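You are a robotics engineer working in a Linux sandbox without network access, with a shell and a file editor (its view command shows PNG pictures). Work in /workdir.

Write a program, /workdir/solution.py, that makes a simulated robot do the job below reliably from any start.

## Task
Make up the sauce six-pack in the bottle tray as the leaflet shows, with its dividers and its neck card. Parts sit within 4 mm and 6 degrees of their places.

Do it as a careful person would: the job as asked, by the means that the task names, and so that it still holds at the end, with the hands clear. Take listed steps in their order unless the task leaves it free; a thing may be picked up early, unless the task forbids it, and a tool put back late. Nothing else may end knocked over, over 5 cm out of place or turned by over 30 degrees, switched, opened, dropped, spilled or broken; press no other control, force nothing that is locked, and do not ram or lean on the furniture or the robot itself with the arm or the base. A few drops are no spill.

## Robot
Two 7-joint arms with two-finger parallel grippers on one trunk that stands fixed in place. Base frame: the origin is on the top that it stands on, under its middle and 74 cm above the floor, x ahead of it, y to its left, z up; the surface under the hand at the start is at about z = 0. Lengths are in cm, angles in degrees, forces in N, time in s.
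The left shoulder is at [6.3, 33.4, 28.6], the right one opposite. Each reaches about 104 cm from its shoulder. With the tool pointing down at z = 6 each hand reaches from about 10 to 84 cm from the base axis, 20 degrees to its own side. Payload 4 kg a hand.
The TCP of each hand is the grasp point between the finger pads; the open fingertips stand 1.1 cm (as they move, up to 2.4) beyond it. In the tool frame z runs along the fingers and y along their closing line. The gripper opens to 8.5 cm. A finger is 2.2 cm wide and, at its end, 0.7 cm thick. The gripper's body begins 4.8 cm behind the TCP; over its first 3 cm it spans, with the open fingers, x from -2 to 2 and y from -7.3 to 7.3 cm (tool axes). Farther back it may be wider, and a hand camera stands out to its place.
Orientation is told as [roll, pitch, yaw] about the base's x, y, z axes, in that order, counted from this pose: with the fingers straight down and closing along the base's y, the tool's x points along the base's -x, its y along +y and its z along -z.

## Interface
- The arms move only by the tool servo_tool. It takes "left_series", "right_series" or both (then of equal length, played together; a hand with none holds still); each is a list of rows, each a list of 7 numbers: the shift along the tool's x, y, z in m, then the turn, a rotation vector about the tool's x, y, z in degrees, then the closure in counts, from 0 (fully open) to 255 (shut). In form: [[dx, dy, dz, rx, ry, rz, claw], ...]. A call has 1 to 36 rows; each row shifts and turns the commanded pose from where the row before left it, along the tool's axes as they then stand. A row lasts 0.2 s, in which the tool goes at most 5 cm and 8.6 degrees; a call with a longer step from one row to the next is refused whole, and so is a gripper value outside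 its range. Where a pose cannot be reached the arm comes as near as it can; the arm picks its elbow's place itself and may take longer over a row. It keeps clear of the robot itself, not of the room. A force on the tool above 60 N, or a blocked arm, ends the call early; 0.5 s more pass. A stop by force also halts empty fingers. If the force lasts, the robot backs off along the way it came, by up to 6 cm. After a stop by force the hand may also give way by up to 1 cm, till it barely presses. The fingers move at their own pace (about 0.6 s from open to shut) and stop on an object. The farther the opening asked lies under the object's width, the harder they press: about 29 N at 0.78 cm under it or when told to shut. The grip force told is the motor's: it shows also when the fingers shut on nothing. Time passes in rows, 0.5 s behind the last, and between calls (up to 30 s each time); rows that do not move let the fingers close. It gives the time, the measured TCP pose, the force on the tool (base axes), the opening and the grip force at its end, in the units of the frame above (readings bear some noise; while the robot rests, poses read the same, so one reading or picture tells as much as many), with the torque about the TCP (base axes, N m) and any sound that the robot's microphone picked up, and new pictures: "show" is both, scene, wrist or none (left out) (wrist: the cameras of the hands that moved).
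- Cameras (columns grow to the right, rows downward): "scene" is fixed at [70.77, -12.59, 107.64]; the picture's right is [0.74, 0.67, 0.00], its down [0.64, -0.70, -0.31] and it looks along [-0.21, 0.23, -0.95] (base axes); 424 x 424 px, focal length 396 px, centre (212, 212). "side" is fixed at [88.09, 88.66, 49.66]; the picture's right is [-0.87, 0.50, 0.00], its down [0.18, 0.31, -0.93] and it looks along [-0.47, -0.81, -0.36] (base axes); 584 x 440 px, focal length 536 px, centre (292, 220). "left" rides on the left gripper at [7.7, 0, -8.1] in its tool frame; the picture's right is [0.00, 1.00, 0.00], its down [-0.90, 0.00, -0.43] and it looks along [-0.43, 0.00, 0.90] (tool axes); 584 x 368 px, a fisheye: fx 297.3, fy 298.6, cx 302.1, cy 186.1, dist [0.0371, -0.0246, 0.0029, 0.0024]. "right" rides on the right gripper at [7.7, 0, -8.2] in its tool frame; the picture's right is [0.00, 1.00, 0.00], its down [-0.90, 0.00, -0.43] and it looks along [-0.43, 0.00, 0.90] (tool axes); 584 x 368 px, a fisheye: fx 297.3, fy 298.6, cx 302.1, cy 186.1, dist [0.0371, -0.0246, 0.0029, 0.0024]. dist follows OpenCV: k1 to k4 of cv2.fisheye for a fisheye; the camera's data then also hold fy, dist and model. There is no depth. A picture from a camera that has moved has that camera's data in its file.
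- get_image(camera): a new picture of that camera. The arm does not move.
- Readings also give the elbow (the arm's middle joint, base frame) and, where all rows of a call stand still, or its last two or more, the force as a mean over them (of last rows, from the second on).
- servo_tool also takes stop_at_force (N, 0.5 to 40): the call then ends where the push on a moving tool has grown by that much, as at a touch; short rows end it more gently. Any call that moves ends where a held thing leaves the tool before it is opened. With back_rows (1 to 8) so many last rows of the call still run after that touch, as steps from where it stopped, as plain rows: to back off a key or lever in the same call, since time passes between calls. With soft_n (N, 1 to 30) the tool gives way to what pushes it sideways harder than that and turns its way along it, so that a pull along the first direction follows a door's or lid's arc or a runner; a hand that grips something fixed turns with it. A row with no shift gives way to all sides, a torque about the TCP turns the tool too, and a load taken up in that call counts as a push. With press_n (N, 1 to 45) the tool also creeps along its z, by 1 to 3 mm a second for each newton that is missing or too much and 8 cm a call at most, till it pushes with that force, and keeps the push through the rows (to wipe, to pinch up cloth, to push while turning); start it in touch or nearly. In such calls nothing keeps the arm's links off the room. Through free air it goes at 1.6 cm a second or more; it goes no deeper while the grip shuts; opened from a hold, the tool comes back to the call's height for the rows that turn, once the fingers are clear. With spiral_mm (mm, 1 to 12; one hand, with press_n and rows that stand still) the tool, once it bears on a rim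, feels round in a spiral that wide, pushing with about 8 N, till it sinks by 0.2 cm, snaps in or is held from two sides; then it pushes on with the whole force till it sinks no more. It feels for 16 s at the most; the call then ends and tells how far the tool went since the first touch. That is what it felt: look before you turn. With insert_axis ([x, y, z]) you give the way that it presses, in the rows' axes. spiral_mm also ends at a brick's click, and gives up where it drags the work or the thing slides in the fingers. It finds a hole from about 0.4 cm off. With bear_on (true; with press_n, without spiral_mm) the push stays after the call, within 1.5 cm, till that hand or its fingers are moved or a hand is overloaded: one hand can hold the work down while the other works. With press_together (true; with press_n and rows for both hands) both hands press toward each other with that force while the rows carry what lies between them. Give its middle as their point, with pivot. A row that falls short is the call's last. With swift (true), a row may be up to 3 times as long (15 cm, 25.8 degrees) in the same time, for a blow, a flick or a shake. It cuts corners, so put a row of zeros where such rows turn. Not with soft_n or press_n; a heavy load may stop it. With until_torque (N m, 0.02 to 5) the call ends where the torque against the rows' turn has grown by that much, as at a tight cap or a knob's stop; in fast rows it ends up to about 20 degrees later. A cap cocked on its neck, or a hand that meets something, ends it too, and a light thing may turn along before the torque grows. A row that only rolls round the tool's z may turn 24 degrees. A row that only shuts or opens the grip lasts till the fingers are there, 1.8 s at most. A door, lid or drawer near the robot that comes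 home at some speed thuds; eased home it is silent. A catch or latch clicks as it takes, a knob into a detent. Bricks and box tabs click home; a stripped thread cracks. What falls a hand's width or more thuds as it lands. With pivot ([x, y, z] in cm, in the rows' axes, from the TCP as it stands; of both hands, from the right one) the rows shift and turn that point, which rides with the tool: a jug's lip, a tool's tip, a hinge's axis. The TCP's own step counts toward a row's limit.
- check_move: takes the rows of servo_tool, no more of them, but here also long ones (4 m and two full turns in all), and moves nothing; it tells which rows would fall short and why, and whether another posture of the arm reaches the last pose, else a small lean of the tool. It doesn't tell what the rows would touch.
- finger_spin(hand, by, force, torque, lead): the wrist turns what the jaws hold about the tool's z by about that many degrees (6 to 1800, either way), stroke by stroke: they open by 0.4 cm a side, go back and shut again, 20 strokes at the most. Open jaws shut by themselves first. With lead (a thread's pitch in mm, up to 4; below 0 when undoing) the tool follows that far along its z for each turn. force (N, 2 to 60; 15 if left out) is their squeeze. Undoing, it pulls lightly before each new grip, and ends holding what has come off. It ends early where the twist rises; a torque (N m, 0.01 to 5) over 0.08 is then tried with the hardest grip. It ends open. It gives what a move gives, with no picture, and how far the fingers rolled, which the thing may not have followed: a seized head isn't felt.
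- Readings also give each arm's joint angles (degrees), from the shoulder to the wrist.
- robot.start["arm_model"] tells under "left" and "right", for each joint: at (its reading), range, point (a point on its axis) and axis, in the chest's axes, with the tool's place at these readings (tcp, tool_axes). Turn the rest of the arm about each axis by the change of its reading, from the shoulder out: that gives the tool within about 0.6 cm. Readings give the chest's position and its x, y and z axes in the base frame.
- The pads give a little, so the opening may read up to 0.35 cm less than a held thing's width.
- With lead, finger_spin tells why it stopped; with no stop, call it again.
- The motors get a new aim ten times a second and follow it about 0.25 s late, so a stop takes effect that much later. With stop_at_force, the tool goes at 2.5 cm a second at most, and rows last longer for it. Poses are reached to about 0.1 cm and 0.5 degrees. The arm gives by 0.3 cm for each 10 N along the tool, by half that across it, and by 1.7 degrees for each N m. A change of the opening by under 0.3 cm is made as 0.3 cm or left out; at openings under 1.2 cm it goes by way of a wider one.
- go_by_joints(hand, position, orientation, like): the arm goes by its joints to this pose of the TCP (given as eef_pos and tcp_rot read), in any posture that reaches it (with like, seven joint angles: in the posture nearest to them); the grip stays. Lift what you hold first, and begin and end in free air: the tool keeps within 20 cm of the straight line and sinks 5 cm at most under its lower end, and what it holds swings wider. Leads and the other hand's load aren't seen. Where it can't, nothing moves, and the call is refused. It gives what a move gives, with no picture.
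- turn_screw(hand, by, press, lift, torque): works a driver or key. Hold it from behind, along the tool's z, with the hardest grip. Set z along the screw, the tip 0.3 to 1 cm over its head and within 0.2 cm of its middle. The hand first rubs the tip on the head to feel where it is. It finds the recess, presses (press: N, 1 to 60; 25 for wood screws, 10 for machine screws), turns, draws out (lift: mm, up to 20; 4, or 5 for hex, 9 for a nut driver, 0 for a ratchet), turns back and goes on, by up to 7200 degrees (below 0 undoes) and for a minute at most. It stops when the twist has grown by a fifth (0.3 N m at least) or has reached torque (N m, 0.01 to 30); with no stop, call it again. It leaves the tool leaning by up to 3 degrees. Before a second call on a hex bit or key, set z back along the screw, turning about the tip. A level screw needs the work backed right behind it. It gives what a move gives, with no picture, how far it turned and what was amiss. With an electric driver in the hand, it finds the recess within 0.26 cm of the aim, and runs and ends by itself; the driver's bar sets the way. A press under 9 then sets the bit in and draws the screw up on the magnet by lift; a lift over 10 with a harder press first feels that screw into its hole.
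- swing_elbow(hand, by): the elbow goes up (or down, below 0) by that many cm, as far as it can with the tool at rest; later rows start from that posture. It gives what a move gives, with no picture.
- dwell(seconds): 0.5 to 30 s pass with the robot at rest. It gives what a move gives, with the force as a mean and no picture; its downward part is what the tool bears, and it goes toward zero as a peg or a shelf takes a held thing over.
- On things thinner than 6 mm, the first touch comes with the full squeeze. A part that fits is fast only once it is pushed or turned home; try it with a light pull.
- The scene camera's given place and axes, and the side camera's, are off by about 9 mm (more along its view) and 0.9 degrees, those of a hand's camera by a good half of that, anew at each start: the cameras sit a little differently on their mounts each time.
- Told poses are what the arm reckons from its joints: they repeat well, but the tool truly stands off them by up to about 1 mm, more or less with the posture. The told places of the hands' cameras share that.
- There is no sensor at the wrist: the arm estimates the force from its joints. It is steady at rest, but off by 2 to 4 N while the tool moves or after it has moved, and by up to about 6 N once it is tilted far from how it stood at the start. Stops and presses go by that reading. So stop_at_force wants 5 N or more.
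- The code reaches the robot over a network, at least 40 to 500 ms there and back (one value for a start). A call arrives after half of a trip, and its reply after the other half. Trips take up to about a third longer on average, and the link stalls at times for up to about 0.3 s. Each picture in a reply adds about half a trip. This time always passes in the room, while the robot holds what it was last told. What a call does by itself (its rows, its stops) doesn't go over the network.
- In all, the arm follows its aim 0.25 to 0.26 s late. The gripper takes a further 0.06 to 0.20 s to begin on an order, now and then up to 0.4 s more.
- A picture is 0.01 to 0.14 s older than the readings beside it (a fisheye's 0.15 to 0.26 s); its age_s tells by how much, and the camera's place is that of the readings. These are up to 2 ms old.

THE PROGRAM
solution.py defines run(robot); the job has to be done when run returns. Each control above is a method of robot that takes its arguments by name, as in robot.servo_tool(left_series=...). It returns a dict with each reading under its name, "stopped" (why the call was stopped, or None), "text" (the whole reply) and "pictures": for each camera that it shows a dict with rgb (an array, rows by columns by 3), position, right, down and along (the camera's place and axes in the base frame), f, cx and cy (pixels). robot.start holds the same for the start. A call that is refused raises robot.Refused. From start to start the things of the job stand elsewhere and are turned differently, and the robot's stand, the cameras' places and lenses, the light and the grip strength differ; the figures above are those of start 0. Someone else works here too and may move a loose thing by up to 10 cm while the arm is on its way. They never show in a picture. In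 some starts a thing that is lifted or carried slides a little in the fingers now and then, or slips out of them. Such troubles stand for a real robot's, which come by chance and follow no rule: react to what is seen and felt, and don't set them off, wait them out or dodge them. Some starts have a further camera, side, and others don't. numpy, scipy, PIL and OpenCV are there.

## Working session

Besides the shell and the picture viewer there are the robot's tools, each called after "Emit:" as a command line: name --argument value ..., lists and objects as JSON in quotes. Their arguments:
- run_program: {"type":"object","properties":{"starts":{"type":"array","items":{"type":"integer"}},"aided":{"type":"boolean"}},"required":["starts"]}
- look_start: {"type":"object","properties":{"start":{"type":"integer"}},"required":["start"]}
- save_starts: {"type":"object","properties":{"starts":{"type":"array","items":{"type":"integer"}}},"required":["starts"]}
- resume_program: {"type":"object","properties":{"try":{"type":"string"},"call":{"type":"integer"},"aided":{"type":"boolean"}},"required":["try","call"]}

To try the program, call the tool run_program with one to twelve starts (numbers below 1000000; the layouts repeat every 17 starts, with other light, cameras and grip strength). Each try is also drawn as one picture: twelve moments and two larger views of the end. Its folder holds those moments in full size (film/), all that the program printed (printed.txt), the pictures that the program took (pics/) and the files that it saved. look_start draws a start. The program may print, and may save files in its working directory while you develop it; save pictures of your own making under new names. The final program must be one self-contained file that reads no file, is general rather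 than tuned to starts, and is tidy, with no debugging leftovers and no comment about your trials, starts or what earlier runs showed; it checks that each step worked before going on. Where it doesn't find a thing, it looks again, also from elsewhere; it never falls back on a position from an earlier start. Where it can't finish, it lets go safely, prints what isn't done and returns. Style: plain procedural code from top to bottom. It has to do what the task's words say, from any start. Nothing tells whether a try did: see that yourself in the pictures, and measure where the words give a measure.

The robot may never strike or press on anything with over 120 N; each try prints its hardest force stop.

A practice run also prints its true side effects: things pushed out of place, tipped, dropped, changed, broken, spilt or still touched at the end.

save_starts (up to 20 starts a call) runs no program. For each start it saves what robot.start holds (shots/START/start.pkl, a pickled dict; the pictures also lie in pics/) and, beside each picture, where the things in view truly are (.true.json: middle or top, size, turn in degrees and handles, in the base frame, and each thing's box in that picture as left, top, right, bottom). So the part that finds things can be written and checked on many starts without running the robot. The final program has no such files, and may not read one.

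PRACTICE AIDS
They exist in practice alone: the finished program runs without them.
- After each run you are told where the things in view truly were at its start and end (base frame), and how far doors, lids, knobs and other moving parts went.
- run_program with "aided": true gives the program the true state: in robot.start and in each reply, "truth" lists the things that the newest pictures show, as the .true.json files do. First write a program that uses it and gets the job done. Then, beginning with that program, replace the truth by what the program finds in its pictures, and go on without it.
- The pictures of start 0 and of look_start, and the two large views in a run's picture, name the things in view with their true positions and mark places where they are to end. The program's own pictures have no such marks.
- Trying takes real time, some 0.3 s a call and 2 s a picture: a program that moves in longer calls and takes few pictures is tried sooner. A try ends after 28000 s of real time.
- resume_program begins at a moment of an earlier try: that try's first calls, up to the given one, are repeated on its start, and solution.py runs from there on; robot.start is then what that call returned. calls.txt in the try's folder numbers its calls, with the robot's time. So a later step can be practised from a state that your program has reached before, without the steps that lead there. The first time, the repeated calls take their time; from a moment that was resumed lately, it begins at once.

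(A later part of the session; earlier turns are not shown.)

```bash
cd /workdir && wc -l src/*.py dev/*.py && cat build.sh && ls
```

```text
   114 src/10_base.py
    54 src/15_shapes.py
   378 src/20_arm.py
   410 src/30_vision.py
   447 src/40_plan.py
   236 src/45_find.py
   295 src/50_job.py
   115 dev/aided.py
    35 dev/base.py
    30 dev/cam.py
    14 dev/e1.py
    14 dev/e2.py
    22 dev/e3.py
    25 dev/e4.py
    34 dev/e5.py
    31 dev/e6.py
    18 dev/e7.py
     9 dev/ed.py
   113 dev/hook.py
    34 dev/inject.py
    23 dev/kin.py
    60 dev/lib.py
    13 dev/mont.py
    58 dev/sim.py
     7 dev/sum.py
    14 dev/truthjob.py
  2603 total
#!/bin/bash
# ./build.sh [dev files...]
cd /workdir && cat src/*.py "$@" > solution.py && python -c "import ast;ast.parse(open('solution.py').read())" && wc -l solution.py
build.sh
dev
pics
runs
shots
solution.py
src
start0
tmp
```

```bash
cd /workdir && cat src/10_base.py src/15_shapes.py src/20_arm.py
```

```text
"""Make up the sauce six-pack: dividers, bottles and neck card, in the leaflet's order.

Lengths are in cm. A pose is a 4 x 4 matrix in the base frame. The frame of a part has its
origin in the middle of its foot, x along its length and z up.
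"""
import functools
import itertools
import time
import warnings

import cv2
import numpy as np
from numpy.lib.stride_tricks import sliding_window_view
from scipy.ndimage import uniform_filter
from scipy.spatial import ConvexHull
from scipy.spatial.transform import Rotation

warnings.filterwarnings("ignore", "Gimbal lock")

# ---------------------------------------------------------------- the parts

PITCH = 5.3
TRAY = (8.1, 5.45, 5.2)
TRAY_FRAME = (10.1, 7.45, 0.6)
TRAY_FLOOR = 0.3
RACK = (4.0, 5.6, 1.85)
RACK_GROOVES = (-4, 0, 4)
RACK_FLOOR = 0.6
DIVIDER_HEIGHT = 5.8
DIVIDER_HALF = {"long": 8.6, "short": 5.95}
BOTTLE_HEIGHT = 12.9
BOTTLE_RADIUS = 2.3
BOTTLE_SHOULDER = 7.4
CAP_RADIUS = 1.3
NECK_CARD = (7.8, 5.15, 6.4)
NECK_CARD_SEAT = 9.3
COLOURS = ("green", "red", "yellow")
NAMES = {"tray": "tray", "rack": "divider rack", "leaflet": "leaflet", "long": "long divider", "short": "short divider",
         "card": "neck card", **{colour: colour + " bottle" for colour in COLOURS}}

# The leaflet's steps: the part, and its place in the tray (x, y, z, yaw).
STEPS = [
    ("long", (0, 0, TRAY_FLOOR, 0)),
    ("short", (-PITCH / 2, 0, TRAY_FLOOR, 90)),
    ("short", (PITCH / 2, 0, TRAY_FLOOR, 90)),
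    ("green", (0, PITCH / 2, TRAY_FLOOR, 0)),
    ("green", (0, -PITCH / 2, TRAY_FLOOR, 0)),
    ("red", (PITCH, PITCH / 2, TRAY_FLOOR, 0)),
    ("red", (-PITCH, -PITCH / 2, TRAY_FLOOR, 0)),
    ("yellow", (-PITCH, PITCH / 2, TRAY_FLOOR, 0)),
    ("yellow", (PITCH, -PITCH / 2, TRAY_FLOOR, 0)),
    ("card", (0, 0, NECK_CARD_SEAT, 0)),
]

HANDS = ("left", "right")
OPEN = 8.5
PICTURE_AGE = 0.3


class Trouble(Exception):
    """A step that did not work."""


# ---------------------------------------------------------------- poses

def frame(x=0.0, y=0.0, z=0.0, yaw=0.0, pitch=0.0, roll=0.0):
    T = np.eye(4)
    T[:3, :3] = Rotation.from_euler("xyz", [roll, pitch, yaw], degrees=True).as_matrix()
    T[:3, 3] = x, y, z
    return T


DOWN = frame(pitch=180)
inv = np.linalg.inv


def nudge(v):
    """The pose of a shift v[:3] and a rotation vector v[3:] in degrees."""
    T = np.eye(4)
    T[:3, :3] = cv2.Rodrigues(np.radians(np.asarray(v[3:6], float)))[0]
    T[:3, 3] = v[:3]
    return T


def twist(T):
    """The inverse of nudge."""
    return np.r_[T[:3, 3], Rotation.from_matrix(T[:3, :3]).as_rotvec(degrees=True)]


def carry(T, points):
    return np.asarray(points, float) @ T[:3, :3].T + T[:3, 3]


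def raised(T, height):
    T = np.array(T)
    T[..., 2, 3] += height
    return T


def yaw_of(T):
    return np.degrees(np.arctan2(T[1, 0], T[0, 0]))


def lean_of(T):
    return np.degrees(np.arccos(np.clip(T[..., 2, 2], -1, 1)))


def norm(v):
    return np.sqrt(np.sum(np.square(v), axis=-1))


def upright(T, z):
    """The same pose, standing straight at a height."""
    return frame(T[0, 3], T[1, 3], z, yaw_of(T))


# ---------------------------------------------------------------- shapes

def slab(*sections):
    """The corners of a convex piece, from its level sections (half length, half width, height)."""
    return np.array([(a * x, b * y, z) for x, y, z in sections for a in (-1, 1) for b in (-1, 1)], float)


def lathe(*sections):
    """Points on a convex round piece, from its sections (radius, height)."""
    return np.array([(r * np.cos(a), r * np.sin(a), z) for r, z in sections for a in np.radians(range(0, 360, 15))])


def block(x, y, z):
    return slab((x, y, 0), (x, y, z))


def divider_shape(half):
    body = half - 0.9
    return [slab((body - 0.4, 0.15, 0), (body, 0.15, 0.8), (body, 0.15, 3.2)),
            slab((half, 0.15, 3.1), (half, 0.15, DIVIDER_HEIGHT))]


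# Each kind of thing as a camera sees it: a union of convex pieces, less its holes.
BOTTLE = [lathe((2.15, 0), (2.23, 0.4), (2.23, 7.7), (1.85, 8.4), (1.06, 9.7)), lathe((1.06, 9), (1.06, 11.5)),
          lathe((1.25, 11.25), (1.25, BOTTLE_HEIGHT))]
LEAFLET_BOARD = frame(0, -9.63, 0, roll=-29.7)
SHAPES = {"tray": [block(*TRAY_FRAME), block(*TRAY)],
          "rack": [block(*RACK)],
          "leaflet": [carry(LEAFLET_BOARD, block(21.2, 0.15, 30.6)), block(21.2, 9.63, 0.2)],
          "card": [block(*NECK_CARD[:2], 0.3), slab((5, 0.15, 0.3), (4.5, 0.15, 5.6), (3.7, 0.15, NECK_CARD[2]))],
          **{kind: divider_shape(half) for kind, half in DIVIDER_HALF.items()},
          **{colour: BOTTLE for colour in COLOURS}}
HOLES = {"card": [lathe((1.55, 0.15)) + (x, y, 0) for x in (-PITCH, 0, PITCH) for y in (-PITCH / 2, PITCH / 2)]}
HOLE_CENTRES = np.array([hole.mean(0) for hole in HOLES["card"]])
TRAY_WALLS = ([block(TRAY[0], 0.15, TRAY[2]) + (0, s * (TRAY[1] - 0.15), 0) for s in (-1, 1)]
              + [block(0.15, *TRAY[1:]) + (s * (TRAY[0] - 0.15), 0, 0) for s in (-1, 1)])


@functools.lru_cache(None)
def faces_of(kind):
    """The convex pieces of a thing, each with the planes of its faces."""
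    pieces = [SHAPES[kind][0], *TRAY_WALLS] if kind == "tray" else SHAPES[kind]
    return [(piece, np.unique(ConvexHull(piece).equations.round(4), axis=0)) for piece in pieces]


def middle_of(kind):
    corners = np.concatenate(SHAPES[kind])
    return (corners.min(0) + corners.max(0)) / 2


def centre_of(thing):
    return carry(thing["pose"], middle_of(thing["kind"]))


# ---------------------------------------------------------------- kinematics

def arm_model(start, hand):
    """Joint axes and tool pose of an arm that stands straight up."""
    told = start["arm_model"][hand]
    chest = np.eye(4)
    chest[:3, :3] = np.array(start["chest axes"]).T
    chest[:3, 3] = start["chest position"]
    tool = np.eye(4)
    tool[:3, :3] = Rotation.from_matrix(np.array(told["tool_axes"]).T).as_matrix()
    tool[:3, 3] = told["tcp"]
    axes = np.array(told["axis"]) @ chest[:3, :3].T
    arm = {"point": carry(chest, told["point"]), "axis": axes / norm(axes)[:, None], "tool": chest @ tool}
    tools, points, axes = forward(arm, -np.radians(told["at"])[None])
    return {"point": points[0], "axis": axes[0], "tool": tools[0], "range": np.radians(told["range"])}


def turns(axis, angles):
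    K = np.cross(np.eye(3), axis)
    return np.eye(3) + np.sin(angles)[:, None, None] * K + (1 - np.cos(angles))[:, None, None] * (K @ K)


def forward(arm, q):
    """Tool poses, joint points and joint axes for rows of joint angles."""
    T = np.tile(np.eye(4), (len(q), 1, 1))
    step = T.copy()
    points, axes = [], []
    for point, axis, angles in zip(arm["point"], arm["axis"], q.T):
        points.append(T[:, :3, :3] @ point + T[:, :3, 3])
        axes.append(T[:, :3, :3] @ axis)
        step[:, :3, :3] = turns(axis, angles)
        step[:, :3, 3] = point - step[:, :3, :3] @ point
        T = T @ step
    return T @ arm["tool"], np.stack(points, 1), np.stack(axes, 1)


def track(arm, q, goals, rounds=4):
    """The least change of the joints that brings the tool to the goals, and whether it does."""
    for _ in range(rounds + 1):
        T, points, axes = forward(arm, q)
        turn = 0.5 * np.cross(T[:, :3, :3], goals[:, :3, :3], axis=1).sum(2)
        miss = np.c_[(goals[:, :3, 3] - T[:, :3, 3]) / 30, turn]
        J = np.concatenate([np.cross(axes, T[:, None, :3, 3] - points) / 30, axes], 2)
        change = J @ np.linalg.solve(J.transpose(0, 2, 1) @ J + 1e-4 * np.eye(6), miss[..., None])
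        q = q + np.clip(change[..., 0], -0.4, 0.4)
    return q, norm(miss) < 2e-3


def postures(arm, goals, swivels=(0, -30, 30, -60, 60)):
    """Elbow-up postures for tool poses: the joint angles and the index of each one's goal."""
    index, swivel, flip = (np.array(v) for v in zip(*itertools.product(range(len(goals)), swivels, (1, -1))))
    goals = np.asarray(goals)[index]
    height = arm["point"][:, 2]
    upper, fore, hand = height[3] - height[1], height[5] - height[3], arm["tool"][2, 3] - height[5]
    wrist = goals[:, :3, 3] - hand * goals[:, :3, 2] - [*arm["point"][0, :2], height[1]]
    a = np.zeros((len(index), 7))
    a[:, 2] = np.radians(swivel)
    a[:, 3] = np.arccos(np.clip((norm(wrist) ** 2 - upper ** 2 - fore ** 2) / (2 * upper * fore), -1, 0.99))
    out, up = fore * np.sin(a[:, 3]), upper + fore * np.cos(a[:, 3])
    ahead, aside = out * np.cos(a[:, 2]), out * np.sin(a[:, 2])
    a[:, 1] = np.arccos(np.clip(wrist[:, 2] / np.hypot(ahead, up), -1, 1)) - np.arctan2(ahead, up)
    a[:, 0] = np.arctan2(wrist[:, 1], wrist[:, 0]) - np.arctan2(aside, ahead * np.cos(a[:, 1]) + up * np.sin(a[:, 1]))
    signs = np.sign(arm["axis"].sum(1))
    M = (forward(arm, a * signs)[0][:, :3, :3] @ arm["tool"][:3, :3].T).transpose(0, 2, 1)
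    M = M @ goals[:, :3, :3] @ arm["tool"][:3, :3].T
    a[:, 4] = np.arctan2(flip * M[:, 1, 2], flip * M[:, 0, 2])
    a[:, 5] = flip * np.arccos(np.clip(M[:, 2, 2], -1, 1))
    a[:, 6] = np.arctan2(flip * M[:, 2, 1], -flip * M[:, 2, 0])
    q, reached = track(arm, a * signs, goals)
    q = (q + np.pi) % (2 * np.pi) - np.pi
    good = reached & (joint_room(arm, q).min(1) > np.radians(2)) & (np.abs(q[:, 4]) < np.radians(125))
    return q[good], index[good]


def joint_room(arm, q):
    return np.minimum(q - arm["range"][:, 0], arm["range"][:, 1] - q)


# ---------------------------------------------------------------- clearance

def finger_reach(opening):
    """How far the fingertips stand beyond the TCP."""
    return 2.3 - 1.2 * (opening / OPEN) ** 2.5


def hand_balls(opening):
    """Balls (x, y, z, radius) that fill the hand, in the tool frame."""
    tip, half = finger_reach(opening), opening / 2
    balls = [(0, 0, -11.5, 4.1), (0, 0, -16, 4.1), (0, 0, -21, 4.2), (0, 0, -26, 4.5), (0, 0, -31, 5.4),
             (5.3, 0, -11, 2.0), (-4.2, 0, -10, 2.4)]
    for s in (-1, 1):
        balls += [(0, 2 * s, -7.2, 2.6), (7.9, s, -9.8, 2.2), (6, 2.6 * s, -15.2, 2.7),
                  (0, s * (half + 1.7), tip - 5.1, 1.65), (0, s * (4.8 + 0.1 * opening), -6.2 - 0.2 * opening, 1.7),
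                  (0, s * (3.3 + 0.3 * opening), -4.5 - 0.15 * opening, 1.6)]
        for x in (-0.55, 0.55):
            balls += [(x, s * (half + 0.35), tip - 0.5, 0.55), (x, s * (half + 0.65), tip - 1.5, 0.65),
                      (x, s * (half + 0.65), tip - 2.9, 0.7)]
    return np.array(balls)


def link_balls(points):
    """Balls along the upper arm and the forearm, for rows of joint points."""
    balls = [np.c_[points[:, a] + share * (points[:, b] - points[:, a]), np.full(len(points), radius)]
             for a, b, share, radius in [(1, 3, 0, 6.8), (1, 3, 0.2, 6.8), (1, 3, 0.4, 5.5), (1, 3, 0.6, 5.0),
                                         (1, 3, 0.8, 6.3), (1, 3, 1, 6.8), (3, 5, 0.25, 6.0), (3, 5, 0.5, 4.5),
                                         (3, 5, 0.75, 4.5)]]
    return np.stack(balls, 1)


def solid(T, x, y, z, radius=0.0):
    """A box over the ranges x, y and z of the frame T, grown sideways by a radius."""
    low, high = np.array([x, y, z], float).T
    return inv(T @ frame(*(low + high) / 2))[:3], (high - low) / 2, radius


def fixed_solids(arms):
    """The camera mast and the two arm bases."""
    solids = [solid(frame(), (0, 0), (0, 0), (0, 9), 5.6), solid(frame(), (-9, 4), (0, 0), (8, 12.5), 4.0),
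              solid(frame(-0.5, 0, 11, pitch=-12.5), (0, 0), (0, 0), (0, 63), 3.5),
              solid(frame(-13, 0, 80), (-3, 3), (-7, 7), (-9, 9), 5.0)]
    for arm in arms.values():
        solids.append(solid(frame(*arm["point"][0, :2]), (-2, 0), (0, 0), (0, 26), 5.2))
    return solids


def distance_to(solids, points, table=True):
    """The distance from each point to the nearest solid, or to the table."""
    nearest = points[..., 2] + (0 if table else np.inf)
    for into, half, radius in solids:
        d = np.abs(points @ into[:, :3].T + into[:, 3]) - half
        side = np.hypot(np.maximum(d[..., 0], 0), np.maximum(d[..., 1], 0)) - radius
        side += np.minimum(np.maximum(d[..., 0], d[..., 1]), 0)
        gap = np.hypot(np.maximum(side, 0), np.maximum(d[..., 2], 0)) + np.minimum(np.maximum(side, d[..., 2]), 0)
        nearest = np.minimum(nearest, gap)
    return nearest


def ball_room(solids, balls):
    """The least gap between a set of balls and the solids or the table, for rows of them."""
    return (distance_to(solids, balls[..., :3]) - balls[..., 3]).min(1)


def ball_gap(a, b):
    """The least gap between two sets of balls, for rows of them."""
    squares = norm(a[..., :, None, :3]) ** 2 + norm(b[..., None, :, :3]) ** 2
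    apart = np.sqrt(np.abs(squares - 2 * a[..., :3] @ np.swapaxes(b[..., :3], -1, -2)))
    return (apart - a[..., :, None, 3] - b[..., None, :, 3]).min((1, 2))


def placed_balls(tools, balls):
    centres = balls[:, :3] @ tools[:, :3, :3].transpose(0, 2, 1) + tools[:, None, :3, 3]
    return np.concatenate([centres, np.broadcast_to(balls[:, 3:], (len(tools), len(balls), 1))], 2)


def surroundings(job, hand, opening, solids, load=None, other=None):
    """What a move of one arm has to keep apart: its hand and load, the solids and the other arm.

    other is the posture of the other arm, if that is not its present one.
    """
    q = joints(job, other_hand(hand)) if other is None else other
    tool, points, _ = forward(job["arms"][other_hand(hand)], q[None])
    balls = hand_balls(opening)
    if load is not None:
        balls = np.r_[balls, np.c_[load, np.full(len(load), 0.2)]]
    return {"arm": job["arms"][hand], "balls": balls, "solids": solids + job["fixed"],
            "other": np.r_[link_balls(points)[0], placed_balls(tool, hand_balls(OPEN))[0]]}


def clearance(room, q):
    """The least gap between the arm and anything else, for rows of joint angles."""
    if len(q) > 300:
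        return np.concatenate([clearance(room, half) for half in np.array_split(q, 2)])
    tools, points, _ = forward(room["arm"], q)
    hand, links = placed_balls(tools, room["balls"]), link_balls(points)
    return np.minimum.reduce([ball_room(room["solids"], np.concatenate([hand, links[:, 2:]], 1)),
                              ball_gap(hand, links[:, :4]) - 0.5,
                              ball_gap(np.concatenate([hand, links], 1), room["other"]) - 1.0])


def other_hand(hand):
    return HANDS[1 - HANDS.index(hand)]


# ---------------------------------------------------------------- planning

def strain(arm, q):
    """How awkward postures are: near joint limits, with a straight wrist or with the elbow swung out."""
    near_limit = np.maximum(1 - joint_room(arm, q) / np.radians([25, 15, 25, 10, 25, 10, 20]), 0)
    straight = np.maximum(1 - np.abs(q[:, [5, 3]]) / np.radians([20, 35]), 0)
    return 3 * (near_limit ** 2).sum(1) + 2 * (straight ** 2).sum(1) + 0.7 * q[:, 2] ** 2 + 0.15 * q[:, 4] ** 2


def backed(tools, distance):
    """Tool poses moved out of their grips: upward where the fingers close sideways, else back along them."""
    tools = np.array(tools)
    tools[..., :3, 3] += distance * np.where(np.abs(tools[..., 2, 1:2]) < 0.1, (0, 0, 1), -tools[..., :3, 2])
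    return tools


def strokes(room, goals, height, least=0.1):
    """Postures from which the tool can go in a straight line of some length into one of the goals.

    Returns the joint angles at the top of each stroke, the index of its goal and its cost.
    """
    arm, goals = room["arm"], np.asarray(goals)
    free = np.flatnonzero(ball_room(room["solids"], placed_balls(goals, room["balls"])) > least)
    if not len(free):
        return np.zeros((0, 7)), free, np.zeros(0)
    q, index = postures(arm, goals[free])
    index = free[index]
    cost = np.zeros(len(q))
    steps = int(np.ceil(height / 3))
    for step in range(steps + 1):
        if not len(q):
            break
        before = q
        q, good = track(arm, q, backed(goals[index], height * step / max(steps, 1)), 2)
        gap = clearance(room, q)
        swing = np.abs(q - before).max(1)
        good &= (gap > least) & (joint_room(arm, q).min(1) > np.radians(2)) & (swing < np.radians(20))
        cost = np.maximum(cost, strain(arm, q) + 8 * swing ** 2 + 2 * np.maximum(1 - gap / 2.5, 0) ** 2)
        q, index, cost = q[good], index[good], cost[good]
    return q, index, cost


def travel(a, b):
    """A measure of the time between postures."""
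    return np.abs(a - b).max(-1) + 0.2 * norm((a - b)[..., :6])


def between(a, b, step=2.0):
    change = np.degrees(np.abs(b - a)) * [1, 1, 1, 1, 0.6, 0.6, 0.25]
    return np.linspace(a, b, int(change.max() / step) + 2)


def route(room, start, goal, keep=None):
    """Postures to go through, in straight lines of the joints, without touching anything.

    keep is a direction in the tool frame that has to stay roughly upright on the way.
    """
    arm = room["arm"]
    ends = np.array([start, goal])
    end_gaps = clearance(room, ends)
    end_tools = forward(arm, ends)[0]

    def passable(a, b):
        q = between(a, b)
        tools = forward(arm, q)[0]
        if keep is not None and (tools[:, 2, :3] @ keep).min() < np.cos(np.radians(30)):
            return False
        away = norm(tools[:, None, :3, 3] - end_tools[:, :3, 3])
        needed = np.minimum((end_gaps - 0.3 + 0.1 * away).min(1), 1.5)
        return bool(np.all(clearance(room, q) > needed))

    if passable(start, goal):
        return [goal]
    random = np.random.default_rng(0)
    for spread in (0.3, 0.6, 1.0, 1.5):
        count = 150
        share = random.choice([0, 0, 0.25, 0.5, 0.75, 1, 1], (count, 1))
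        q = start + share * (goal - start)
        tools = forward(arm, q)[0]
        tools[:, :3, 3] += spread * np.c_[random.normal(0, 8, (count, 2)), random.uniform(0, 20, count)]
        q = track(arm, q, tools, 6)[0]
        q = np.clip(q, arm["range"][:, 0] + 0.1, arm["range"][:, 1] - 0.1)
        q = q[clearance(room, q) > 1.5]
        q = q[np.argsort(travel(start, q) + travel(q, goal) + forward(arm, q)[0][:, 2, 3] / 40)][:60]
        firsts, lasts = [], []
        for via in q:
            first, last = passable(start, via), passable(via, goal)
            if first and last:
                return [via, goal]
            firsts += [via] * first
            lasts += [via] * last
        pairs = sorted(itertools.product(firsts, lasts),
                       key=lambda p: travel(start, p[0]) + travel(*p) + travel(p[1], goal))
        for first, last in pairs[:60]:
            if passable(first, last):
                return [first, last, goal]
    return None


# ---------------------------------------------------------------- moving

def joints(job, hand):
    return np.radians(job["reading"][hand + "_joint angles"])


def tool_pose(job, hand):
    roll, pitch, yaw = job["reading"][hand + "_tcp_rot"]
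    return frame(*job["reading"][hand + "_eef_pos"], yaw, pitch, roll) @ DOWN


def opening_of(job, hand):
    return job["reading"][hand + "_opening"]


def rows_to(job, hand, goal, step):
    """Rows of servo_tool from the commanded pose straight to the goal."""
    T = job["aim"][hand]
    shift = goal[:3, 3] - T[:3, 3]
    turn = twist(inv(T) @ goal)[3:]
    count = int(max(norm(shift) / step, norm(turn) / (2 * step))) + 1
    rows = []
    for _ in range(count):
        move = np.r_[T[:3, :3].T @ shift, turn] / count
        rows.append([*(move[:3] / 100).tolist(), *move[3:].tolist(), job["claw"][hand]])
        T = T @ nudge(move)
    return rows


def slide_to(job, hand, goal, step=3.0, **options):
    """Move the tool in a straight line. Returns why it stopped early, or None."""
    rows = rows_to(job, hand, goal, step)
    for first in range(0, len(rows), 36):
        job["reading"] = job["robot"].servo_tool(**{hand + "_series": rows[first:first + 36]}, show="none", **options)
        stopped = job["reading"]["stopped"]
        if stopped:
            break
    now = tool_pose(job, hand)
    miss = twist(inv(goal) @ now)
    if not stopped and (norm(miss[:3]) > 0.6 or norm(miss[3:]) > 2.5):
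        stopped = "fell short"
    job["aim"][hand] = now if stopped else goal
    return stopped


def set_grip(job, hand, opening):
    job["claw"][hand] = int(round(255 * (1 - opening / OPEN)))
    job["reading"] = job["robot"].servo_tool(**{hand + "_series": [[0] * 6 + [job["claw"][hand]]]}, show="none")
    return opening_of(job, hand)


def pieces(arm, a, b):
    """Cut a line of the joints so that the tool stays close to a straight line on each piece."""
    places = forward(arm, np.linspace(a, b, 15))[0][:, :3, 3]
    bow = norm(places - np.linspace(places[0], places[-1], 15)).max()
    if bow < 14 and places[:, 2].min() > min(places[0, 2], places[-1, 2]) - 3:
        return [b]
    return pieces(arm, a, (a + b) / 2) + pieces(arm, (a + b) / 2, b)


def swing_to(job, hand, q, goal=None):
    """One move by the joints. Returns why it did not arrive, or None."""
    if goal is None:
        goal = forward(job["arms"][hand], q[None])[0][0]
    angles = Rotation.from_matrix((goal @ DOWN)[:3, :3]).as_euler("xyz", degrees=True)
    try:
        job["reading"] = job["robot"].go_by_joints(hand=hand, position=goal[:3, 3].tolist(),
                                                   orientation=angles.tolist(), like=np.degrees(q).tolist())
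    except job["robot"].Refused as refusal:
        return f"refused: {refusal}"
    stopped = job["reading"]["stopped"]
    job["aim"][hand] = tool_pose(job, hand) if stopped else goal
    if not stopped and np.abs(joints(job, hand) - q).max() > np.radians(25):
        return "another posture"
    return stopped


def follow(job, hand, way):
    """Go through the postures of a route. Returns why the arm did not arrive, or None."""
    for via in way:
        for q in pieces(job["arms"][hand], joints(job, hand), via):
            stopped = swing_to(job, hand, q)
            if stopped:
                return stopped
    return None


def rest_posture(job, hand):
    """The arm turned out to its own side with the hand high, clear of the work and of the other arm."""
    arm = job["arms"][hand]
    q = np.radians([0, -10, 0, 85, 0, 100, 0.0])
    q[0] = np.radians(105) * np.sign(arm["point"][0, 1]) * np.sign(arm["axis"][0, 2])
    q[6] = np.clip(joints(job, hand)[6], -2.5, 2.5)
    return q
```

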